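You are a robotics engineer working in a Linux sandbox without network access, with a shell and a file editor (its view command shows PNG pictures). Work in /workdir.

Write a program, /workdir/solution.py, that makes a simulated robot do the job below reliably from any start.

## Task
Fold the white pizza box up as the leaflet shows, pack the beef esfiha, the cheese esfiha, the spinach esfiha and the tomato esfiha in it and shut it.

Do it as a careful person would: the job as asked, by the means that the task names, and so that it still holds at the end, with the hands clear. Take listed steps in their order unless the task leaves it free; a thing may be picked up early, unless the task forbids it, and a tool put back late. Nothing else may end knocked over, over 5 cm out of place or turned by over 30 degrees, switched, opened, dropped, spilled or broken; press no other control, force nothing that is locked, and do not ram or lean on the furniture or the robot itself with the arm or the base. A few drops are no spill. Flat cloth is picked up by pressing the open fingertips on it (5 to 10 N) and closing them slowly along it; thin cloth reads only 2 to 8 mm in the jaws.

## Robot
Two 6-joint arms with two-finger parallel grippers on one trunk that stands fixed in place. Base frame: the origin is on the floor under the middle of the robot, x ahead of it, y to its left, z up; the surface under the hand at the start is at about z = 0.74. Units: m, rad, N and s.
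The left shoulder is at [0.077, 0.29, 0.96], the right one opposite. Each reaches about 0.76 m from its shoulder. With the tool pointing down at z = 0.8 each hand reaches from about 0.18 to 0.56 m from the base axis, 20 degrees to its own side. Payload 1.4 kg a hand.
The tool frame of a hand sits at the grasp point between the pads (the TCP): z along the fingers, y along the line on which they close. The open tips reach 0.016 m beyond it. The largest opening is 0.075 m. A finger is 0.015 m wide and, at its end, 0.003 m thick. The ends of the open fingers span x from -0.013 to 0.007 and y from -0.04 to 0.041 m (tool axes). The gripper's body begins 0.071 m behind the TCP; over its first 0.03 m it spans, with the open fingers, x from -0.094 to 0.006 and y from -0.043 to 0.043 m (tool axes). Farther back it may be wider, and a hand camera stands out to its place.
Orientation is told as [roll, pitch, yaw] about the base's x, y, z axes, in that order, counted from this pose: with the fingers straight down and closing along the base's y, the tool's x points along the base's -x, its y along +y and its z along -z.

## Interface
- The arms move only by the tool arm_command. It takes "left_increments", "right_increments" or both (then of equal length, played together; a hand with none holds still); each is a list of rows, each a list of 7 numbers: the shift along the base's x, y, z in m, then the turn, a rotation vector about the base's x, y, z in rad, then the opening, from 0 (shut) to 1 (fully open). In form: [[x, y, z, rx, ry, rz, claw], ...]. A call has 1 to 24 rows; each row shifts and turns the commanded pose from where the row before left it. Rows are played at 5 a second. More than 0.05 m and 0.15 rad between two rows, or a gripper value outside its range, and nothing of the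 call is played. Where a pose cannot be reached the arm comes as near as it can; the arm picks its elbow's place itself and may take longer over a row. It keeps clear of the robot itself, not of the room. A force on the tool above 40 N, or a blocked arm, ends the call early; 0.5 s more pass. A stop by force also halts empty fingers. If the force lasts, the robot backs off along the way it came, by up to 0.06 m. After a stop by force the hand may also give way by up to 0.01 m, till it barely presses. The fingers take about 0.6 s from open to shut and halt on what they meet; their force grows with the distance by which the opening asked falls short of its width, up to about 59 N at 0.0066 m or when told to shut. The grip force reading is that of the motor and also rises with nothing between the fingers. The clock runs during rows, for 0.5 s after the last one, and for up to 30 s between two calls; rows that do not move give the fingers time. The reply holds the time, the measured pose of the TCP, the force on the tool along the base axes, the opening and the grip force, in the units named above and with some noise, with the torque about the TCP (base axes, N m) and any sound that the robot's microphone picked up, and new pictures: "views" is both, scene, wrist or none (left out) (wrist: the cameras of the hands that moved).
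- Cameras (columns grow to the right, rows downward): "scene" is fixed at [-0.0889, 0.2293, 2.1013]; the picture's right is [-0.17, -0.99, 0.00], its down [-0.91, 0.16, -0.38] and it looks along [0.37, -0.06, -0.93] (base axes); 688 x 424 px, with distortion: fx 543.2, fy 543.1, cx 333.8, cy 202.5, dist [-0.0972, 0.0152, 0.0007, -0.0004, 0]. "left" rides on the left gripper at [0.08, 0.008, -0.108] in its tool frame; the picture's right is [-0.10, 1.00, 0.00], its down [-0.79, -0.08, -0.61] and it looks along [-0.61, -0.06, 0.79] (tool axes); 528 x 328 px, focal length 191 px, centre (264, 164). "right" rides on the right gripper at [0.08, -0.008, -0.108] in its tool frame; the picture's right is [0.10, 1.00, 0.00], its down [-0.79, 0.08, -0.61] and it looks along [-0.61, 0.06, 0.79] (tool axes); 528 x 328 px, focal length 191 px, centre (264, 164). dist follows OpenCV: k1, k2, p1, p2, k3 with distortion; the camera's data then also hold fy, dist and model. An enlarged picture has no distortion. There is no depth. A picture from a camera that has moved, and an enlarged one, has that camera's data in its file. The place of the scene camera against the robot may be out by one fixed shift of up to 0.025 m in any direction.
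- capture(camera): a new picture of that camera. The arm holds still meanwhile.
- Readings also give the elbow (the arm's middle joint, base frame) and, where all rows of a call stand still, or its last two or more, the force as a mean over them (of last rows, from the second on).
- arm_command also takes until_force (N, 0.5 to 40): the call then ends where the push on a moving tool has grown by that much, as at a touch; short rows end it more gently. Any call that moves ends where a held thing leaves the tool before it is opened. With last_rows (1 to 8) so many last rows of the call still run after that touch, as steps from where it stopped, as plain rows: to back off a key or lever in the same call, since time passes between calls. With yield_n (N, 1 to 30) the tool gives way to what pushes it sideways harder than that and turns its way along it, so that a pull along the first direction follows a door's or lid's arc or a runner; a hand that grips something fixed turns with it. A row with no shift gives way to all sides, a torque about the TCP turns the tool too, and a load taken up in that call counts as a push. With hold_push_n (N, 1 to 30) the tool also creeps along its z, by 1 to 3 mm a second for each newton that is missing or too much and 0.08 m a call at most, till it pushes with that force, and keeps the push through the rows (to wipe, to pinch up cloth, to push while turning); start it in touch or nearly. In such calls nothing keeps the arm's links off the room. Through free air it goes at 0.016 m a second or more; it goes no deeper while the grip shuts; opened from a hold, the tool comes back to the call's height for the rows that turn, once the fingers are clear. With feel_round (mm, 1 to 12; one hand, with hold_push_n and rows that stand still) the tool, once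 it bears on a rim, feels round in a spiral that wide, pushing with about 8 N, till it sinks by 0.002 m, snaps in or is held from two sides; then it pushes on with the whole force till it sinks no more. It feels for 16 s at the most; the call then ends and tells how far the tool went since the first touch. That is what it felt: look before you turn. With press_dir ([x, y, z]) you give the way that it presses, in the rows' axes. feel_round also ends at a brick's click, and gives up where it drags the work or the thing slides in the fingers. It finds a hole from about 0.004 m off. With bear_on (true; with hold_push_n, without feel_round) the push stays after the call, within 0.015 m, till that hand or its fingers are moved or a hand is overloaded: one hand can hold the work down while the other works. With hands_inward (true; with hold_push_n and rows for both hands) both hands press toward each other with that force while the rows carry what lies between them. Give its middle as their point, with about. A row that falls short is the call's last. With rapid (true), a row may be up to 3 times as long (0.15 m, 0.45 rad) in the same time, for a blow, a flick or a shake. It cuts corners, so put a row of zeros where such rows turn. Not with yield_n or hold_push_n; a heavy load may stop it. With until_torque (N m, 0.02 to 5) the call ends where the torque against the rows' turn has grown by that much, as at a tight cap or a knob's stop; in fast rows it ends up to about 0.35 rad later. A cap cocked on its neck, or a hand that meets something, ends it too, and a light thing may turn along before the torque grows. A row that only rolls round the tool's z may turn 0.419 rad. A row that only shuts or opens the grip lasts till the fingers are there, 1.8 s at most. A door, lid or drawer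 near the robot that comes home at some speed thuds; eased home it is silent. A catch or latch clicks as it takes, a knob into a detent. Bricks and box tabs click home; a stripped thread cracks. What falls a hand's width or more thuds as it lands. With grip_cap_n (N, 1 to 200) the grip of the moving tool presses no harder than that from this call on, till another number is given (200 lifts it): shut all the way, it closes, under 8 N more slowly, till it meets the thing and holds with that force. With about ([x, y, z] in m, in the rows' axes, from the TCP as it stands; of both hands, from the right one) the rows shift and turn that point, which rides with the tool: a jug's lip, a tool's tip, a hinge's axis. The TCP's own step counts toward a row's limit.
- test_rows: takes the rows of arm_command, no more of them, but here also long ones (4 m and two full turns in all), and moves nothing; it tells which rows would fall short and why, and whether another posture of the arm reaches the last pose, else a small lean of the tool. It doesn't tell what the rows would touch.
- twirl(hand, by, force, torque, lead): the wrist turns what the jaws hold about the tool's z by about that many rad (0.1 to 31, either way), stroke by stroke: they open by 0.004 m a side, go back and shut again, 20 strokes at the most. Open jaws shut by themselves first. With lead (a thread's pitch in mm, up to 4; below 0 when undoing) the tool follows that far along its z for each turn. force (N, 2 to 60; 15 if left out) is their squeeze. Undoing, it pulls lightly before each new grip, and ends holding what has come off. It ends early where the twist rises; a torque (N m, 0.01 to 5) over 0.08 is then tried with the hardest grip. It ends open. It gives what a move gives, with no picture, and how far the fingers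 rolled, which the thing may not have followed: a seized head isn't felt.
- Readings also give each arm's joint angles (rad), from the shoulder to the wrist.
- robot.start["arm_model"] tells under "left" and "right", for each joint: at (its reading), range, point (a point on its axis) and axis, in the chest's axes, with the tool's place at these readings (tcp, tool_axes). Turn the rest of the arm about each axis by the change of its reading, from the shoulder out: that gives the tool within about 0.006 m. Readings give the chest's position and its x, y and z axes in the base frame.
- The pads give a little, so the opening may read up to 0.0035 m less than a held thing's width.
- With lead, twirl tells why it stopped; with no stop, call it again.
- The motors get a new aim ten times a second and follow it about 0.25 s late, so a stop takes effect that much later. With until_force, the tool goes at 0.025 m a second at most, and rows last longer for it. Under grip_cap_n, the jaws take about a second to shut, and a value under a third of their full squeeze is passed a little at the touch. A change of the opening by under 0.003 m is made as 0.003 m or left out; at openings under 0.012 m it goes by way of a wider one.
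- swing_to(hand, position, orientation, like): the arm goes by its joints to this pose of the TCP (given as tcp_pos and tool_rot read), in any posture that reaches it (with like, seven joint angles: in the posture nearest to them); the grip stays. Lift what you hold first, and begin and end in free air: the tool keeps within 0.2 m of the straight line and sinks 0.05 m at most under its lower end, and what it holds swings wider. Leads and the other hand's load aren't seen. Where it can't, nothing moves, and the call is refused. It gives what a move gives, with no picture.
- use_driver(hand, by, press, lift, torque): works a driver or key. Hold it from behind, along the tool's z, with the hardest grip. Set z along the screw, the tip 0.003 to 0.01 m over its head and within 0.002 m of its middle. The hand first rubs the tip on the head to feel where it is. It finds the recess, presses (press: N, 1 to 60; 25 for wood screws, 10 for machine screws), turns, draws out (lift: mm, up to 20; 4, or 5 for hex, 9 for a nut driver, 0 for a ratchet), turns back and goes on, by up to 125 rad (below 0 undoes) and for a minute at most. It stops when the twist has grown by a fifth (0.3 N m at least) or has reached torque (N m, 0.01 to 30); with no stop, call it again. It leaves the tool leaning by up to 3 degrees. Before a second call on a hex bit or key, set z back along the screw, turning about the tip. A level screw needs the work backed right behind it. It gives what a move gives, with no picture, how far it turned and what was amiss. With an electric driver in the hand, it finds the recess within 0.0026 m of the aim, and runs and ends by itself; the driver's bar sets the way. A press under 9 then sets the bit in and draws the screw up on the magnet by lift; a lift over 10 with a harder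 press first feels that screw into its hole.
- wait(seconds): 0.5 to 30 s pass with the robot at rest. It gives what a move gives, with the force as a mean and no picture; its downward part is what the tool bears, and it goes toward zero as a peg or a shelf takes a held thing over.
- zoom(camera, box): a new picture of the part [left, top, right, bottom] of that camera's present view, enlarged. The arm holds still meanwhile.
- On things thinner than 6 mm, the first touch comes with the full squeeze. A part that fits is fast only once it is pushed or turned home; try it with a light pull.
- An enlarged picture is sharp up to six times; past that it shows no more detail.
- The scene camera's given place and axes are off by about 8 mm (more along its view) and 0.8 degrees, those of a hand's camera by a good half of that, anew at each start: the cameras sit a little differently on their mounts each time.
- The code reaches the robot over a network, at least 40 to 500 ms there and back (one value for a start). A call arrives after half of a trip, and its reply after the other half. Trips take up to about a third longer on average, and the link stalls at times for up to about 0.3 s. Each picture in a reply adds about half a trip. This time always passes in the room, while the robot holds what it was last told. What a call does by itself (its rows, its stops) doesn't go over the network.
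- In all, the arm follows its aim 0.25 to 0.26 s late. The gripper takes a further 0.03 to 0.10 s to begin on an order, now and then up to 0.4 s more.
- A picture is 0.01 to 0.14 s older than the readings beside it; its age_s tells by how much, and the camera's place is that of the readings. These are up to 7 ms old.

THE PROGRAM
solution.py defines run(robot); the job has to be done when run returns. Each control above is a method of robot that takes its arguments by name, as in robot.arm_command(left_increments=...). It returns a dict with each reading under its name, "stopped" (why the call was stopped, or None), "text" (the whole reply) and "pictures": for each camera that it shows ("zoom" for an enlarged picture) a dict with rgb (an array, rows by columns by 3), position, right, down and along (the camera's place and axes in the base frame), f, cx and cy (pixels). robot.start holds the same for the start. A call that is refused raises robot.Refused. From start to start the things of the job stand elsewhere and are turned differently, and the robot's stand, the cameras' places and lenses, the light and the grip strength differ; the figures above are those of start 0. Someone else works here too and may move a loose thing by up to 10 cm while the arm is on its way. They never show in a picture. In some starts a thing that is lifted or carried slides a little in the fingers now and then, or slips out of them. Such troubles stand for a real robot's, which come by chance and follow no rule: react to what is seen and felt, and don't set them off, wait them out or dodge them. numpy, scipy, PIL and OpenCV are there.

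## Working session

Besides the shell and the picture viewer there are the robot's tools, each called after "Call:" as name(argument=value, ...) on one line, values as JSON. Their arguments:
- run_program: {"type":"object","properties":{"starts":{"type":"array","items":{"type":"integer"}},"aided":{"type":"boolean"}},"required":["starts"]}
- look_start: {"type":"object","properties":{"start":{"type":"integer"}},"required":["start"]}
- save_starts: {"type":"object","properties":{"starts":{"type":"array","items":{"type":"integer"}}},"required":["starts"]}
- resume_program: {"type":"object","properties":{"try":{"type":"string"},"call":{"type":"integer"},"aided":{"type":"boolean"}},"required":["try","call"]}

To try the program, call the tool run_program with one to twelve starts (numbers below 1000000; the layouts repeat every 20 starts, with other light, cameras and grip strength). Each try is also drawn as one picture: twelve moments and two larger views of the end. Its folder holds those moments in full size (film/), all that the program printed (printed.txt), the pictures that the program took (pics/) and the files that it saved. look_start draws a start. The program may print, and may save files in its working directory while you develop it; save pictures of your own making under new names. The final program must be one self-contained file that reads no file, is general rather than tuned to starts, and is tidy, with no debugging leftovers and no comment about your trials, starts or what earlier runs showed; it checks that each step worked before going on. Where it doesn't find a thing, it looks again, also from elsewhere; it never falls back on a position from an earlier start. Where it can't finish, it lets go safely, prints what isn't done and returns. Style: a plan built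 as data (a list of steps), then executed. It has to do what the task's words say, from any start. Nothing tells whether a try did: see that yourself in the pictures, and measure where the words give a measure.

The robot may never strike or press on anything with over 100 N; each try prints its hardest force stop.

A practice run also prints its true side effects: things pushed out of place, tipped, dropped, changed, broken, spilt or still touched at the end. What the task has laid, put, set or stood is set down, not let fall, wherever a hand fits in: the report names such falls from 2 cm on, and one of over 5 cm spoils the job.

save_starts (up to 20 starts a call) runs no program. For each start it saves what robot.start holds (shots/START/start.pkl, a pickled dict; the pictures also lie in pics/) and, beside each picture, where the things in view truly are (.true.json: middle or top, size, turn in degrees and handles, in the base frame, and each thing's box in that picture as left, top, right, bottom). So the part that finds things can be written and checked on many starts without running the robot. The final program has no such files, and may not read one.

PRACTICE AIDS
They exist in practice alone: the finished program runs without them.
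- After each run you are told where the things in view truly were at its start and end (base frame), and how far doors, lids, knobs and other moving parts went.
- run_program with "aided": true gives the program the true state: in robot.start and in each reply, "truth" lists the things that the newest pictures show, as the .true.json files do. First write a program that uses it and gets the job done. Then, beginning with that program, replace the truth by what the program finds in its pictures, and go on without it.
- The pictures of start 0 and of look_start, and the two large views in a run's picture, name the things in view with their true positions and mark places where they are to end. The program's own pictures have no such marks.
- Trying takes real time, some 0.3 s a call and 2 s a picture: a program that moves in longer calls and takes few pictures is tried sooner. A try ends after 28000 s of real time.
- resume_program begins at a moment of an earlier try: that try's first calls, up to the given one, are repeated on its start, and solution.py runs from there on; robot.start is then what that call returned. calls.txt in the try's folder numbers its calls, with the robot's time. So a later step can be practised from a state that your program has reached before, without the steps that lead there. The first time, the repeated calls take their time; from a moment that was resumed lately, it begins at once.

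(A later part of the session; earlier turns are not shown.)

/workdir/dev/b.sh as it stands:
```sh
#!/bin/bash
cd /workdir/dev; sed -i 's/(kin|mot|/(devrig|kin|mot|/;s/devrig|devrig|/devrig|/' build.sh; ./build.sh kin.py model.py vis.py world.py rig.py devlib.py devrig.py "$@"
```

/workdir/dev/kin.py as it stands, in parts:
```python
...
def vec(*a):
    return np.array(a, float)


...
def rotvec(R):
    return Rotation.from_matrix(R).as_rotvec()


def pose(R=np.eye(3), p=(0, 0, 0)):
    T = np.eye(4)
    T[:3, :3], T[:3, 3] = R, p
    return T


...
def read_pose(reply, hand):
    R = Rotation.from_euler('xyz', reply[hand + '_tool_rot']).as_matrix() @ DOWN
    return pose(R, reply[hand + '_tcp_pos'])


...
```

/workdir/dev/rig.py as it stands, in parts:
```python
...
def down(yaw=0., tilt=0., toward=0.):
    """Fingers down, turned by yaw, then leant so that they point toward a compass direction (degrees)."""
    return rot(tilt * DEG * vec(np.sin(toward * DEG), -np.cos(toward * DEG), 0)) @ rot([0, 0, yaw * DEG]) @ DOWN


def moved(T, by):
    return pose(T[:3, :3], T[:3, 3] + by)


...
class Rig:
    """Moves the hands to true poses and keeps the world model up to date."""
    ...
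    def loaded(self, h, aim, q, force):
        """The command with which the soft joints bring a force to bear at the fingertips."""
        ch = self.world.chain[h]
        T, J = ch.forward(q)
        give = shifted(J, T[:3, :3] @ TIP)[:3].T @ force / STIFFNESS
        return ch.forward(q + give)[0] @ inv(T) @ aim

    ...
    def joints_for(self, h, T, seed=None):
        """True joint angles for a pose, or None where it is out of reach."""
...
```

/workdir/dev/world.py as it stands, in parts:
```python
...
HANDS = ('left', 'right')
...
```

```bash
cd /workdir/dev
cat > e10.py <<'E'
def run(robot):
    A=Rig(robot); W=A.world; W.x[:]=0; rng=np.random.default_rng(1); out=[]
    T0={h:read_pose(robot.start,h) for h in HANDS}
    def row(a,b): return [*(b-a)[:3,3].tolist(),*rotvec(b[:3,:3]@a[:3,:3].T).tolist(),g]
    def sample(h,p):
        for _ in range(30):
            R=down(rng.uniform(-130,100) if h=='left' else rng.uniform(-60,140),rng.uniform(0,35) if h=='left' else rng.uniform(0,60),rng.uniform(-180,180) if h=='left' else rng.uniform(0,130))
            if A.joints_for(h,pose(R,p)) is not None: return pose(R,p)
    for i in range(700):
        g=1. if i%2 else 0.
        if i%5==4:
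            h='left'; R=T0['right'].copy(); R[:3,3]=(.3,-.4,1.)
            p=vec(rng.uniform(.36,.42),rng.uniform(-.05,.5),rng.uniform(.76,.82)); d=vec(-1,0,0)
        else:
            R=sample('right',vec(rng.uniform(.3,.5),rng.uniform(-.05,.2),rng.uniform(.755,.8)))
            if R is None: continue
            a=rng.uniform(0,np.pi); d=-vec(np.cos(a),np.sin(a),0); p=R[:3,3]-d*.27+[0,0,rng.uniform(0,.06)]+rng.normal(size=3)*[.02,.02,0]
        L=sample('left',p)
        if L is None: continue
        M=moved(T0['left'],[0,.3,0]); z=[0,0,0,0,0,0,g]
        l=[row(T0['left'],M),z,row(M,L)]+[[*(d*.012).tolist(),0,0,0,g]]*20
        r=[z,row(T0['right'],R)]+[z]*21
        try: t=robot.test_rows(left_increments=l,right_increments=r)['text']
        except robot.Refused as e: t='REFUSED '+str(e)
        out.append((L,R,d,g,t))
    pickle.dump(out,open('col.pkl','wb')); print(len(out)); print(out[0][4][:900]); print(out[3][4][:500])
E
./b.sh e10.py
```

```text
(no output)
```

Call:
run_program(starts=[17], aided=true)

```text
start 17: the program ran to its end; ended at 117 s after 656 calls; force stops 0; side effects: none; picture: runs/021_start17/film.png
truly, at the start (base frame, m): white pizza box middle [0.381, 0.153, 0.741], turned 14.0 degrees; beef esfiha middle [0.253, -0.211, 0.752], turned -97.0 degrees; white pizza box inside top [0.381, 0.155, 0.743], turned 14.0 degrees; cheese esfiha middle [0.327, -0.163, 0.752], turned -27.0 degrees; spinach esfiha middle [0.388, -0.227, 0.752], turned 43.0 degrees; tomato esfiha middle [0.462, -0.179, 0.752], turned 113.0 degrees; esfiha tray middle [0.358, -0.195, 0.744], turned -97.0 degrees; white pizza box left side middle [0.269, 0.125, 0.741], turned to 0.0 degrees (shut 90.0, open 0.0); white pizza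 box left front ear middle [0.299, 0.006, 0.741], turned to -0.0 degrees (shut 90.0, open 0.0); white pizza box front wall middle [0.41, 0.036, 0.741], turned to -0.0 degrees (shut 90.0, open 0.0); white pizza box wall top middle [0.417, 0.009, 0.741], turned to -0.0 degrees (shut 90.0, open 0.0); white pizza box inner wall middle [0.424, -0.017, 0.741], turned to 0.0 degrees (shut 90.0, open 0.0); white pizza box left back ear middle [0.24, 0.242, 0.741], turned to 0.0 degrees (shut 90.0, open 0.0); white pizza box back wall middle [0.352, 0.27, 0.741], turned to -0.0 degrees (shut 90.0, open 0.0); white pizza box right side middle [0.494, 0.181, 0.741], turned to 0.0 degrees (shut 90.0, open 0.0); white pizza box right front ear middle [0.523, 0.062, 0.741], turned to -0.0 degrees (shut 90.0, open 0.0)
truly, at the end (base frame, m): white pizza box middle [0.381, 0.153, 0.741], turned 14.0 degrees; beef esfiha middle [0.253, -0.211, 0.752], turned -97.0 degrees; white pizza box inside top [0.381, 0.155, 0.743], turned 14.0 degrees; cheese esfiha middle [0.327, -0.163, 0.752], turned -27.0 degrees; spinach esfiha middle [0.388, -0.227, 0.752], turned 43.0 degrees; tomato esfiha middle [0.462, -0.179, 0.752], turned 113.0 degrees; esfiha tray middle [0.358, -0.195, 0.744], turned -97.0 degrees; white pizza box left side middle [0.269, 0.125, 0.741], turned to 0.0 degrees (shut 90.0, open 0.0); white pizza box left front ear middle [0.299, 0.006, 0.741], turned to -0.0 degrees (shut 90.0, open 0.0); white pizza box front wall middle [0.41, 0.036, 0.741], turned to -0.0 degrees (shut 90.0, open 0.0); white pizza box wall top middle [0.417, 0.009, 0.741], turned to -0.0 degrees (shut 90.0, open 0.0); white pizza box inner wall middle [0.424, -0.017, 0.741], turned to 0.0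 degrees (shut 90.0, open 0.0); white pizza box left back ear middle [0.24, 0.242, 0.741], turned to 0.0 degrees (shut 90.0, open 0.0); white pizza box back wall middle [0.352, 0.27, 0.741], turned to -0.0 degrees (shut 90.0, open 0.0); white pizza box right side middle [0.494, 0.181, 0.741], turned to 0.0 degrees (shut 90.0, open 0.0); white pizza box right front ear middle [0.523, 0.062, 0.741], turned to -0.0 degrees (shut 90.0, open 0.0)
truly, parts that move: white pizza box left side turns from 90 (shut) to 0 (open) degrees: 0 at the start, 0 to 0 on the way, 0 at the end; white pizza box left front ear turns from 90 (shut) to 0 (open) degrees: -0 at the start, -0 to -0 on the way, -0 at the end; white pizza box front wall turns from 90 (shut) to 0 (open) degrees: -0 at the start, -0 to -0 on the way, -0 at the end; white pizza box wall top turns from 90 (shut) to 0 (open) degrees: -0 at the start, -0 to -0 on the way, -0 at the end; white pizza box inner wall turns from 90 (shut) to 0 (open) degrees: 0 at the start, 0 to 0 on the way, 0 at the end; white pizza box left back ear turns from 90 (shut) to 0 (open) degrees: 0 at the start, 0 to 0 on the way, 0 at the end; white pizza box back wall turns from 90 (shut) to 0 (open) degrees: -0 at the start, -0 to -0 on the way, -0 at the end; white pizza box right side turns from 90 (shut) to 0 (open) degrees: 0 at the start, 0 to 0 on the way, 0 at the end
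656
left hand would fall short: row 3, 4, 5, 6, 7, 8, 9, 10, 11, 12, 13, 14, 15, 16, 17, 18, 19, 20, 21, 22, 23 (row 3: the arm would meet the robot's body; short by 0.043 m and 0.035 rad; another posture of the arm reaches the last pose)
left hand would fall short: row 22, 23 (row 22: joint 4 at its end (1 is at the shoulder); short by 0.007 m and 0.0 rad; no clear posture reaches the last pose from here; it does with the tool turned by [-0.105, -0.227, -0.052] rad about the base axes)
```

```bash
cd /workdir; ls; ls dev; wc -l dev/*.py
```

```text
__pycache__
dev
pics
runs
shots
solution.py
start0
b.sh
ba.py
ba2.py
build.sh
devlib.py
devrig.py
e1.py
e10.py
e2.py
e3.py
e4.py
e5.py
e6.py
e7.py
e8.py
e9.py
kin.py
model.py
mont.py
mot.py
rig.py
t1.py
t10.py
t11.py
t12.py
t13.py
t2.py
t3.py
t4.py
t5.py
t6.py
t7.py
t8.py
t9.py
vis.py
world.py
   20 dev/ba.py
   29 dev/ba2.py
   33 dev/devlib.py
   63 dev/devrig.py
   17 dev/e1.py
   26 dev/e10.py
   19 dev/e2.py
   12 dev/e3.py
   19 dev/e4.py
   18 dev/e5.py
   13 dev/e6.py
   28 dev/e7.py
   41 dev/e8.py
   21 dev/e9.py
   88 dev/kin.py
   57 dev/model.py
    9 dev/mont.py
   69 dev/mot.py
  123 dev/rig.py
   18 dev/t1.py
   19 dev/t10.py
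    9 dev/t11.py
   17 dev/t12.py
   12 dev/t13.py
   19 dev/t2.py
   26 dev/t3.py
   17 dev/t4.py
   24 dev/t5.py
   38 dev/t6.py
   23 dev/t7.py
   10 dev/t8.py
   33 dev/t9.py
  237 dev/vis.py
  169 dev/world.py
 1376 total
```

```bash
cd /workdir/dev; cat kin.py model.py
```

```text
import numpy as np, cv2
from scipy.spatial.transform import Rotation

DOWN = np.diag([-1.0, 1.0, -1.0])
JOINTS = [0, 1, 3, 4, 5, 6]


def vec(*a):
    return np.array(a, float)


def unit(v):
    return np.asarray(v, float) / np.linalg.norm(v)


def rot(rotvec):
    return cv2.Rodrigues(np.asarray(rotvec, float).reshape(3, 1))[0]


def rotvec(R):
    return Rotation.from_matrix(R).as_rotvec()


def pose(R=np.eye(3), p=(0, 0, 0)):
    T = np.eye(4)
    T[:3, :3], T[:3, 3] = R, p
    return T


def inv(T):
    return pose(T[:3, :3].T, -T[:3, :3].T @ T[:3, 3])


def apply(T, pts):
    return np.asarray(pts, float) @ T[:3, :3].T + T[:3, 3]


def turn_about(point, axis, angle):
    R = rot(np.asarray(axis, float) * angle)
    return pose(R, np.asarray(point, float) - R @ np.asarray(point, float))


def read_pose(reply, hand):
    R = Rotation.from_euler('xyz', reply[hand + '_tool_rot']).as_matrix() @ DOWN
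    return pose(R, reply[hand + '_tcp_pos'])


class Chain:
    """Kinematics of one arm, from the robot's own model."""

    def __init__(self, start, hand):
        m = start['arm_model'][hand]
        self.at = np.array(m['at'])[JOINTS]
        self.range = np.array(m['range'])[JOINTS]
        self.points = np.array(m['point'])[JOINTS] + start['chest position']
        self.axes = np.array([unit(m['axis'][j]) for j in JOINTS])
        u, _, vt = np.linalg.svd(np.array(m['tool_axes']).T)
        self.tool = pose(u @ vt, np.array(m['tcp']) + start['chest position'])

    def frames(self, q):
        T, out = np.eye(4), []
        for p, a, d in zip(self.points, self.axes, q - self.at):
            T = T @ turn_about(p, a, d)
            out.append(T)
        return out

    def forward(self, q):
        """Tool pose and its Jacobian (shift, turn)."""
        F = self.frames(q)
        T = F[-1] @ self.tool
        axes = np.array([f[:3, :3] @ a for f, a in zip(F, self.axes)])
        points = np.array([apply(f, p) for f, p in zip(F, self.points)])
        return T, np.vstack([np.cross(axes, T[:3, 3] - points).T, axes.T])

    def solve(self, goal, q, margin=0.03):
        """Joint angles for a pose, and what is left of the way there."""
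        q = np.array(q, float)
        w = vec(1, 1, 1, .2, .2, .2)
        for _ in range(40):
            T, J = self.forward(q)
            e = np.r_[goal[:3, 3] - T[:3, 3], rotvec(goal[:3, :3] @ T[:3, :3].T)] * w
            if np.linalg.norm(e) < 2e-4:
                break
            J = J * w[:, None]
            step = np.linalg.solve(J.T @ J + 1e-4 * np.eye(6), J.T @ e)
            step *= min(1, .4 / np.abs(step).max())
            q = np.clip(q + step, self.range[:, 0] + margin, self.range[:, 1] - margin)
        return q, np.linalg.norm(e)
from kin import *

TABLE = 0.74
CARD = 0.003


def _panels():
    """The die-cut in mm: name -> (parent, hinge point, hinge axis, outline). u across, v toward the lid."""
    def both(half):
        return half + [(-u, v) for u, v in half[::-1]]
    P = {
        'base': (None, (0, 0), (1, 0), both([(91.5, -96.6), (91.5, 96.6)])),
        'front': ('base', (0, -96.6), (-1, 0), both([(91.6, -144.5), (91.6, -96.6)])),
        'top': ('front', (0, -144.5), (-1, 0), both([(88.5, -151.4), (88.5, -144.5)])),
        'inner': ('top', (0, -151.4), (-1, 0), both([(33, -197), (35, -200), (65.5, -200), (67.5, -197), (85.8, -197), (88.5, -151.4)])),
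        'back': ('base', (0, 96.6), (1, 0), both([(90.4, 96.6), (90.4, 144.7)])),
        'lid': ('back', (0, 144.7), (1, 0), both([(87, 144.7), (87, 327.5)])),
        'flap': ('lid', (0, 327.5), (1, 0), both([(82, 327.5), (70.6, 366.7)])),
    }
    for s, tag in ((-1, 'N'), (1, 'F')):
        def side(pts):
            return [(s * u, v) for u, v in pts][::s]
        P['side' + tag] = ('base', (s * 91.5, 0), (0, -s), side([(91.5, -93.3), (139.2, -93.3), (139.2, 93.3), (91.5, 93.3)]))
        P['fear' + tag] = ('side' + tag, (s * 116, -93.2), (-1, 0), side([(94.3, -152.8), (127, -152.8), (137.3, -133), (137.3, -93.2), (94.3, -93.2)]))
        P['bear' + tag] = ('side' + tag, (s * 116, 93.2), (1, 0), side([(94.3, 93.2), (137.3, 93.2), (137.3, 128.4), (127.2, 148.4), (94.3, 148.4)]))
        P['wing' + tag] = ('lid', (s * 87, 236), (0, -s), side([(87, 150.8), (94.5, 152.2), (103, 157.8), (110.7, 166.9), (119, 179.3), (126.6, 194), (126.6, 304.5), (87, 320)]))
    return {k: (p, vec(*h, 0) / 1000, vec(*a, 0), np.array(o, float) / 1000) for k, (p, h, a, o) in P.items()}


PANELS = _panels()
FOLDS = [k for k in PANELS if k != 'base']


def panel_poses(base, angles):
    """Pose of each panel's middle plane (flat coordinates -> world); angles in degrees."""
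    out = {'base': base}
    for name in FOLDS:
        parent, point, axis, _ = PANELS[name]
        out[name] = out[parent] @ turn_about(point, axis, np.radians(angles.get(name, 0)))
    return out


def box_pose(x, y, yaw):
    return pose(rot([0, 0, yaw]), [x, y, TABLE + CARD / 2])


def block(xs, ys, zs):
    return vec(*[(x, y, z) for x in xs for y in ys for z in zs])


def hand_shapes(opening):
    """Convex parts of a hand, in tool coordinates."""
    cuts = [block((-.006, .007), (0, .002), (.016,)), block((-.036, .007), (0, .008), (-.014,)),
            np.r_[block((-.075, .008), (0,), (-.05,)), block((-.075, -.004), (.035,), (-.055,))], block((-.094, .008), (0, .035), (-.068,))]
    fingers = [(np.r_[a, b] + [0, opening / 2, 0]) * [1, s, 1] for a, b in zip(cuts, cuts[1:]) for s in (-1, 1)]
    return fingers + [block((-.094, .008), (-.052, .052), (-.062, -.085)), block((-.09, -.012), (-.033, .033), (-.085, -.18)),
                      block((-.02, .08), (-.012, .012), (-.125, -.135)), block((.065, .11), (-.022, .022), (-.095, -.14))]
```

```bash
cd /workdir/dev; cat vis.py world.py
```

```text
from model import *


class View:
    """A picture with its camera; T is the present belief of the camera's pose."""

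    def __init__(self, pic, T=None, hidden=None):
        u, _, vt = np.linalg.svd(np.c_[pic['right'], pic['down'], pic['along']])
        self.given = pose(u @ vt, pic['position'])
        self.T = self.given.copy() if T is None else T
        self.f, self.c = float(pic['f']), vec(pic['cx'] - .5, pic['cy'] - .5)
        self.rgb = np.ascontiguousarray(pic['rgb'])
        self.size = vec(*self.rgb.shape[1::-1])
        if pic.get('dist') is not None:
            K = np.array([[self.f, 0, self.c[0]], [0, pic.get('fy', self.f), self.c[1]], [0, 0, 1]])
            flat = np.array([[self.f, 0, self.c[0]], [0, self.f, self.c[1]], [0, 0, 1]])
            self.rgb = cv2.undistort(self.rgb, K, np.asarray(pic['dist'], float), None, flat)
        self.gray = cv2.GaussianBlur(self.rgb.astype('f4').mean(2), (0, 0), .7) + 25
        self.hidden = np.zeros(self.gray.shape, bool) if hidden is None else hidden
        self._near = None

    def project(self, pts):
        q = apply(inv(self.T), pts)
        return q[..., :2] / np.maximum(q[..., 2:], 1e-3) * self.f + self.c, q[..., 2]

    def rays(self, px):
        d = (np.asarray(px, float) - self.c) / self.f
        return np.concatenate([d, np.ones(d.shape[:-1] + (1,))], -1) @ self.T[:3, :3].T

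    def on_level(self, px, z):
        d = self.rays(px)
        return self.T[:3, 3] + d * ((z - self.T[2, 3]) / d[..., 2:])

    def sees(self, px, depth, rim=3):
        ok = (depth > .02) & (px >= rim).all(-1) & (px < self.size - 1 - rim).all(-1)
        i = np.clip(px, 0, self.size - 1).astype(int)
        return ok & ~self.hidden[i[..., 1], i[..., 0]]

    def nearness(self):
        """Distance to the nearest edge, for 16 directions of the way from bright to dark."""
        if self._near is None:
            g = np.log(cv2.GaussianBlur(self.gray, (0, 0), .8))
            gx, gy = cv2.Sobel(g, cv2.CV_32F, 1, 0) / 8, cv2.Sobel(g, cv2.CV_32F, 0, 1) / 8
            edge = (cv2.Canny(np.int16(gx * 4000), np.int16(gy * 4000), 50, 110, L2gradient=True) > 0) & ~self.hidden
            way = np.arctan2(-gy, -gx)
            self._near = np.array([cv2.distanceTransform(np.uint8(~(edge & (np.cos(way - a) > .92))), cv2.DIST_L2, 3)
                                   for a in np.arange(16) * np.pi / 8])
        return self._near


def _rim_points(step=.006):
    """Points along the cut edges of the card: panel, place, outward direction."""
    names, pts, outs = [], [], []
    loops = [(k, p[3], 1) for k, p in PANELS.items()]
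    loops += [('base', vec((a, -92), (b, -92), (b, -87.7), (a, -87.7)) / 1000, -1) for a, b in ((32, 68.2), (-68.2, -32))]
    for name, o, sign in loops:
        nxt = np.roll(o, -1, 0)
        sign *= np.sign((o[:, 0] * nxt[:, 1] - o[:, 1] * nxt[:, 0]).sum())
        kin = [k for k, p in PANELS.items() if p[0] == name or k == PANELS[name][0]]
        for a, b in zip(o, nxt):
            length = np.linalg.norm(b - a)
            n = max(1, int(round(length / step)))
            out = sign * vec((b - a)[1], -(b - a)[0]) / length
            for t in (np.arange(n) + .5) / n if length > .004 else []:
                p = a + t * (b - a)
                if not any(inside(PANELS[k][3], p[None] + out * .0008)[0] for k in kin):
                    names.append(name), pts.append([*p, 0]), outs.append([*out, 0])
    return np.array(names), np.array(pts), np.array(outs)


def inside(outline, pts):
    a, b = outline, np.roll(outline, -1, 0)
    x, y = pts[:, :1], pts[:, 1:2]
    cross = (a[:, 1] > y) != (b[:, 1] > y)
    at = a[:, 0] + (y - a[:, 1]) * (b[:, 0] - a[:, 0]) / (b[:, 1] - a[:, 1] + 1e-12)
    return (cross & (x < at)).sum(1) % 2 == 1


RIM_PANEL, RIM_POINT, RIM_OUT = _rim_points()


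def _lineage(name):
    return [] if name == 'base' else [name] + _lineage(PANELS[name][0])


RIM_MOVED_BY = np.array([[k in _lineage(n) for k in FOLDS] for n in RIM_PANEL])


def card_along(poses, eye, pts):
    """For the ray from the eye through each point: where (1 = at the point) it meets each panel, or inf."""
    out = np.full((len(pts), len(poses)), np.inf)
    for j, (name, T) in enumerate(poses.items()):
        e, q = apply(inv(T), eye), apply(inv(T), pts)
        t = e[2] / (e[2] - q[:, 2] + 1e-12)
        hit = (t > 0) & inside(PANELS[name][3], e[:2] + t[:, None] * (q[:, :2] - e[:2]))
        out[hit, j] = t[hit]
    return out


def rim_in_view(view, base, angles):
    """The card's edges as this view should show them, with how they move with the camera, the box and its folds."""
    poses = panel_poses(base, angles)
    eye = view.T[:3, 3]
    P, out, up = np.zeros((3,) + RIM_POINT.shape)
    own = np.zeros((len(P), len(poses)), bool)
    for j, (name, T) in enumerate(poses.items()):
        m = own[:, j] = RIM_PANEL == name
        P[m], out[m], up[m] = apply(T, RIM_POINT[m]), RIM_OUT[m] @ T[:3, :3].T, T[:3, 2]
    ray = P - eye
    dist = np.linalg.norm(ray, axis=1)
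    across = np.cross(ray, np.cross(out, up))
    across *= (np.sign((across * out).sum(1)) / np.linalg.norm(across, axis=1))[:, None]
    P = P - up * (CARD / 2 * np.sign((ray * up).sum(1)))[:, None]
    px, depth = view.project(P)
    keep = view.sees(px, depth)
    t = card_along(poses, eye, P - across * .0005)
    keep &= ~((t < 1 - .002 / dist[:, None]) & ~own).any(1)
    t = card_along(poses, eye, P + across * np.maximum(3 * dist / view.f, .004)[:, None])
    t[own] = np.inf
    gap = (t.min(1) - 1) * dist
    keep &= gap > .006
    P, px, depth, out, up, across = P[keep], px[keep], depth[keep], out[keep], up[keep], across[keep]
    R = view.T[:3, :3]
    lens = (R.T[None, :2] - ((px - view.c) / view.f)[:, :, None] * R[:, 2]) * (view.f / depth)[:, None, None]
    along = np.einsum('nij,nj->ni', lens, np.cross(out, up))
    normal = along[:, ::-1] * [1, -1] / np.linalg.norm(along, axis=1)[:, None]
    normal *= np.sign(np.einsum('ni,nij,nj->n', normal, lens, across))[:, None]
    I = np.eye(3)
    moves = [np.broadcast_to(-a, P.shape) for a in I] + [np.cross(P - eye, a) for a in I]
    moves += [np.broadcast_to(a, P.shape) for a in I] + [np.cross(a, P - base[:3, 3]) for a in I]
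    for j, name in enumerate(FOLDS):
        T, (_, point, axis, _) = poses[name], PANELS[name]
        moves.append(np.cross(T[:3, :3] @ axis, P - apply(T, point)) * RIM_MOVED_BY[keep, j:j + 1])
    return dict(px=px, normal=normal, free=np.isinf(gap[keep]), panel=RIM_PANEL[keep], P=P, idx=np.flatnonzero(keep), out=np.einsum('nij,nj->ni', lens, out), J=lens @ np.stack(moves, -1))


def edge_offsets(view, rim, reach):
    """How far along its normal each rim point finds an edge, and how clear that edge is."""
    s = np.arange(-np.ceil(reach) - 2, np.ceil(reach) + 2.1, .5)
    n = rim['normal']
    at = rim['px'][:, None, None] + s[:, None, None] * n[:, None, None] + vec(-1.5, 0, 1.5)[:, None] * (n[:, ::-1] * [1, -1])[:, None, None]
    at = at.reshape(len(n), -1, 2).astype('f4')
    line = cv2.remap(view.gray, at, None, cv2.INTER_LINEAR, borderMode=cv2.BORDER_REPLICATE).reshape(len(n), -1, 3).mean(2)
    blind = cv2.remap(np.uint8(view.hidden), at, None, cv2.INTER_NEAREST).reshape(len(n), -1, 3).any(2)
    drop, s = (line[:, :-4] - line[:, 4:]) / line.mean(1, keepdims=True), s[2:-2]
    drop = np.where(rim['free'][:, None], np.maximum(drop, -.4 * drop), np.abs(drop)) * ~blind[:, 2:-2]
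    peak = np.zeros_like(drop, bool)
    peak[:, 1:-1] = (drop[:, 1:-1] >= drop[:, :-2]) & (drop[:, 1:-1] > drop[:, 2:])
    best = np.clip((np.sqrt(drop) * peak * np.exp(-(s / reach) ** 2)).argmax(1), 1, len(s) - 2)
    a, b, c = (drop[np.arange(len(n)), best + k] for k in (-1, 0, 1))
    clear = np.clip((b - .02) / .08, 0, 1) * peak[np.arange(len(n)), best]
    return s[best] + .25 * np.clip((a - c) / (a - 2 * b + c - 1e-9), -1, 1), clear


def nudged(T, d):
    return pose(rot(d[3:6]) @ T[:3, :3], T[:3, 3] + d[:3])


class Fit:
    """Fits the cameras' poses, the box's pose and its folds to the edges in some views.
    spread: a square root of the prior covariance; 6 rows a view, 6 for the box, one a fold."""

    def __init__(self, views, base, angles, spread):
        self.views, self.starts = views, [v.T.copy() for v in views]
        self.base0, self.angles0 = base, vec(*[angles.get(k, 0) for k in FOLDS])
        u, s, vt = np.linalg.svd(spread, full_matrices=False)
        self.S, self.basis = (u * s)[:, s > 1e-5], vt[s > 1e-5]
        self.set(np.zeros(self.S.shape[1]))

    def set(self, z):
        self.z, d, n = z, self.S @ z, 6 * len(self.views)
        for i, v in enumerate(self.views):
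            v.T = nudged(self.starts[i], d[6 * i:])
        self.base = nudged(self.base0, d[n:])
        self.angles = dict(zip(FOLDS, self.angles0 + np.degrees(d[n + 6:])))

    def rims(self):
        out, n = [], 6 * len(self.views)
        for i, v in enumerate(self.views):
            rim = rim_in_view(v, self.base, self.angles)
            rim['J'] = rim['J'] @ np.r_[self.S[6 * i:6 * i + 6], self.S[n:]]
            if len(rim['px']):
                out.append((v, rim))
        return out

    def refine(self, reaches=(8, 6, 4, 3, 2.5, 2, 2)):
        for reach in reaches:
            rows, self.found = [], []
            for v, rim in self.rims():
                off, clear = edge_offsets(v, rim, reach)
                rows.append((np.einsum('ni,nij->nj', rim['normal'], rim['J']), off, clear))
                self.found.append((v, rim, off, clear))
            if not rows:
                self.score = self.share = 0
                self.cov = np.eye(len(self.z))
                return self
            J, off, clear = (np.concatenate(x) for x in zip(*rows))
            step = np.zeros(len(self.z))
            for scale in (1, .6, .35, .3):
                w = clear / (1 + ((off - J @ step) / (scale * reach)) ** 2) ** 2 / max(1, reach / 2) ** 2
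                H = J.T @ (J * w[:, None]) + np.eye(len(step))
                step = np.linalg.solve(H, J.T @ (w * off) - self.z)
            self.set(self.z + step)
        hit = clear * np.exp(-(off - J @ step) ** 2 / 1.5)
        self.share, self.cov = hit.mean(), np.linalg.inv(H)
        self.score = (hit - .35).sum() - .5 * self.z @ self.z
        return self

    def search(self, tries=4, seed=0):
        """Random search over the whole spread, then refinement of the best guesses."""
        rng, best = np.random.default_rng(seed), None
        for attempt in range(tries + 1):
            self.set(np.zeros(len(self.z)))
            if attempt:
                zs = rng.normal(size=(1500, len(self.z)))
                for blur in (14, 10, 7, 5, 4, 3):
                    cost = (zs ** 2).sum(1) / 400
                    rims = self.rims()
                    for v, rim in rims:
                        pick = rng.permutation(len(rim['px']))[:120]
                        at = rim['px'][pick] + np.einsum('nij,sj->sni', rim['J'][pick], zs - self.z, optimize=True)
                        way = np.round(np.arctan2(*rim['normal'][pick].T[::-1]) * 8 / np.pi).astype(int) % 16
                        x, y = np.clip(at, 0, v.size - 1).astype(int).transpose(2, 0, 1)
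                        d = v.nearness()[way, y, x]
                        d = np.where(rim['free'][pick], d, np.minimum(d, v.nearness()[(way + 8) % 16, y, x]))
                        miss = np.where(v.sees(at, np.ones(x.shape), 0), np.minimum(d / blur, 1), .75)
                        cost += miss.mean(1) * len(rim['px']) / sum(len(r['px']) for _, r in rims)
                    top = zs[np.argsort(cost)[:40]]
                    self.set(top[:5].mean(0))
                    zs = top[rng.integers(0, 40, 1500) * rng.integers(0, 40, 1500) // 40]
                    zs = zs + rng.normal(size=(1500, 40)) @ (top - top.mean(0)) * .09 + .03 * rng.normal(size=zs.shape)
                self.set(top[0])
            self.refine()
            if best is None or self.score > best[0]:
                best = self.score, self.z
        self.set(best[1])
        return self.refine((2,))
from vis import *

HANDS = ('left', 'right')
DEG = np.pi / 180
ARM = {'left': 0, 'right': 30}
SCENE, BOX, FOLD, STATES = 60, 66, 72, 72 + len(FOLDS)
PLAY = vec(.25, .12, .15, .3, .35, .3) * DEG
APEX = vec(.005, .001, .0155)


def shifted(J, by):
    """The Jacobian of a point that lies 'by' from the one that J describes."""
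    return np.r_[J[:3] + np.cross(J[3:].T, by).T, J[3:]]


class World:
    """A Kalman filter over the arms' errors, the cameras' mounts, the box's pose and its folds."""

    def __init__(self, start):
        self.chain = {h: Chain(start, h) for h in HANDS}
        self.mount = {h: inv(read_pose(start, h)) @ View(start['pictures'][h]).given for h in HANDS}
        self.q = {h: self.chain[h].at.copy() for h in HANDS}
        self.seen_at = dict(self.q)
        self.opening = {h: .075 for h in HANDS}
        self.read = {h: read_pose(start, h) for h in HANDS}
        self.x = np.zeros(STATES)
        arm = np.r_[vec(1.3, 1.5, 1.5, 3, 1.5, 3) * DEG, vec(1, 1, 1, 1, 1, .7) * DEG, vec(0, .08, .15, 1, 2, 0) * DEG, PLAY, [.003] * 3, [.4 * DEG] * 3]
        self.P = np.diag(np.r_[arm, arm, [.015] * 3, [.8 * DEG] * 3, np.zeros(STATES - BOX)] ** 2)
        for h in HANDS:
            self.x[ARM[h] + 12:ARM[h] + 18] = vec(0, .1, .1, .4, -.5, 0) * DEG
            s, along = slice(ARM[h] + 24, ARM[h] + 27), self.mount[h][:3, 2]
            self.P[s, s] += np.outer(along, along) * .006 ** 2
        along = start['pictures']['scene']['along']
        self.P[SCENE:SCENE + 3, SCENE:SCENE + 3] += np.outer(along, along) * .015 ** 2
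        self.base = box_pose(.4, .15, 0)
        self.angles = dict.fromkeys(FOLDS, 0.)

    def note(self, reply):
        for h in HANDS:
            self.q[h] = np.array(reply[h + '_joint angles'])[JOINTS]
            self.opening[h], self.read[h] = reply[h + '_opening'], read_pose(reply, h)

    def _terms(self, h, q):
        """How the joints' true angles depend on the state: offset, slope, sag under gravity, play."""
        ch = self.chain[h]
        F = ch.frames(q)
        P = [apply(f, p) for f, p in zip(F, ch.points)]
        masses = [(1.3, (P[1] + P[2]) / 2), (.9, (P[2] + P[3]) / 2), (.45, (P[3] + P[4]) / 2), (.4, P[5]), (.7, apply(F[5] @ ch.tool, [-.04, 0, -.1]))]
        load = [sum(9.81 * m * ((c - P[j])[0] * a[1] - (c - P[j])[1] * a[0]) for m, c in masses[max(j - 1, 0):])
                for j, a in enumerate(f[:3, :3] @ a for f, a in zip(F, ch.axes))]
        return np.hstack([np.eye(6), np.diag(q - vec(.5, .7, 1.3, .9, 1.57, 0)), np.diag(load), np.eye(6)])

    def joint_error(self, h, q):
        return self._terms(h, q) @ self.x[ARM[h]:ARM[h] + 24]

    def true_of(self, h, T, q):
        """Where the tool truly is when it reads T at the joint angles q."""
        ch = self.chain[h]
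        return ch.forward(q + self.joint_error(h, q))[0] @ inv(ch.forward(q)[0]) @ T

    def tool(self, h):
        return self.true_of(h, self.read[h], self.q[h])

    def aim_for(self, h, T, q):
        """The pose to command so that the tool truly gets to T; also the joints and how far it falls short."""
        ch = self.chain[h]
        true, short = ch.solve(T, q + self.joint_error(h, q), 0)
        for _ in range(2):
            q = true - self.joint_error(h, q)
        return T @ inv(ch.forward(true)[0]) @ ch.forward(q)[0], q, short

    def camera_mount(self, h):
        return nudged(self.mount[h], self.x[ARM[h] + 24:ARM[h] + 30])

    def view(self, camera, pic):
        """A view, placed as well as is known, and the Jacobian of its pose."""
        v, A = View(pic), np.zeros((6, STATES))
        if camera == 'scene':
            v.T = nudged(v.given, self.x[SCENE:BOX])
            A[:, SCENE:BOX] = np.eye(6)
        else:
            q, i = self.q[camera], ARM[camera]
            keep = np.exp(-np.abs(q - self.seen_at[camera]) / .6 - .05)
            self.seen_at[camera] = q
            s = slice(i + 18, i + 24)
            self.x[s] *= keep
            self.P[s] *= keep[:, None]
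            self.P[:, s] *= keep
            self.P[s, s] += np.diag(PLAY ** 2 * (1 - keep ** 2))
            tool = self.true_of(camera, v.given @ inv(self.mount[camera]), q)
            v.T = tool @ self.camera_mount(camera)
            J = self.chain[camera].forward(q + self.joint_error(camera, q))[1]
            A[:, i:i + 24] = shifted(J, v.T[:3, 3] - tool[:3, 3]) @ self._terms(camera, q)
            A[:, i + 24:i + 30] = np.kron(np.eye(2), tool[:3, :3])
        v.A, v.camera = A, camera
        self._hide_arms(v)
        return v

    def _hide_arms(self, v):
        mask = np.zeros(v.hidden.shape, 'u1')
        for h in HANDS:
            tool, ch = self.tool(h), self.chain[h]
            parts = [apply(tool, s) for s in hand_shapes(self.opening[h])]
            if h == v.camera:
                parts = parts[:-2]
            else:
                P = [apply(f, p) for f, p in zip(ch.frames(self.q[h] + self.joint_error(h, self.q[h])), ch.points)]
                ball = block(*[(-.036, .036)] * 3)
                parts += [np.r_[a + ball, b + ball] for a, b in zip(P, P[1:] + [apply(tool, [-.045, 0, -.15])])]
            for part in parts:
                px, depth = v.project(part)
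                if (depth > .02).sum() > 2:
                    hull = cv2.convexHull(np.int32(np.clip(px[depth > .02], -5000, 5000)))
                    cv2.fillConvexPoly(mask, hull, 1)
                    cv2.polylines(mask, [hull], True, 1, int(np.clip(.007 * v.f / depth.max(), 3, 40)))
        v.hidden = mask > 0

    def doubt(self, shift=0., turn=0., **folds):
        """Allows for the box having moved (m, degrees); folds: name=(angle, spread), in degrees."""
        self.P[[BOX, BOX + 1, BOX + 5], [BOX, BOX + 1, BOX + 5]] += vec(shift, shift, turn * DEG) ** 2
        for name, (angle, spread) in folds.items():
            i = FOLD + FOLDS.index(name)
            self.angles[name], self.P[i], self.P[:, i] = self.angles[name] if angle is None else angle, 0, 0
            self.P[i, i] = (spread * DEG) ** 2

    def fit(self, views, tries=0):
        w, U = np.linalg.eigh(self.P)
        L = U * np.sqrt(np.maximum(w, 0))
        A = np.vstack([v.A for v in views] + [np.eye(STATES)[BOX:]])
        noise = np.eye(len(A), 6 * len(views)) * np.tile([.0003] * 3 + [.08 * DEG] * 3, len(views))
        fit = Fit(views, self.base, self.angles, np.hstack([A @ L, noise]))
        fit.gain = L @ fit.basis[:, :STATES].T
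        return fit.search(tries) if tries else fit.refine()

    def accept(self, fit):
        self.x[:BOX] += (fit.gain @ fit.z)[:BOX]
        self.P = self.P - fit.gain @ (np.eye(len(fit.z)) - fit.cov) @ fit.gain.T
        self.base, self.angles = fit.base, fit.angles

    def see_tips(self, h, pic):
        """Places the hand's camera against the open fingertips, seen before a bright ground."""
        v = View(pic, self.camera_mount(h))
        tips = (APEX + [0, self.opening[h] / 2, 0]) * vec((1, -1, 1), (1, 1, 1))
        seen = []
        for px in v.project(tips)[0]:
            x0, y0 = np.maximum(np.int32(px - 50), 0)
            patch = v.gray[y0:y0 + 100, x0:x0 + 100]
            dark, light = np.percentile(patch, [2, 70])
            _, label = cv2.connectedComponents(np.uint8(patch < dark + .3 * (light - dark)))
            finger = label == label[-1, patch[-1].argmin()]
            top = np.flatnonzero(finger.any(1))[0]
            if top < 2 or light < 1.4 * dark:
                return False
            seen += [x0 + np.nonzero(finger[top:top + 4])[1].mean(), y0 + top - .8]

        def shown(d):
            v.T = nudged(self.camera_mount(h), d)
            return v.project(tips)[0].ravel()
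        s, d, H = slice(ARM[h] + 24, ARM[h] + 30), np.zeros(STATES), np.zeros((4, STATES))
        for _ in range(3):
            H[:, s] = np.array([(shown(d[s] + e) - shown(d[s])) / 1e-4 for e in np.eye(6) * 1e-4]).T
            K = self.P @ H.T @ np.linalg.inv(H @ self.P @ H.T + np.eye(4) * .7 ** 2)
            d = K @ (seen - shown(d[s]) + H @ d)
        self.tip_miss = seen - shown(d[s])
        if np.abs(self.tip_miss).max() > 3:
            return False
        self.x[:BOX] += d[:BOX]
        self.base, self.P = nudged(self.base, d[BOX:]), self.P - K @ H @ self.P
        return True
```

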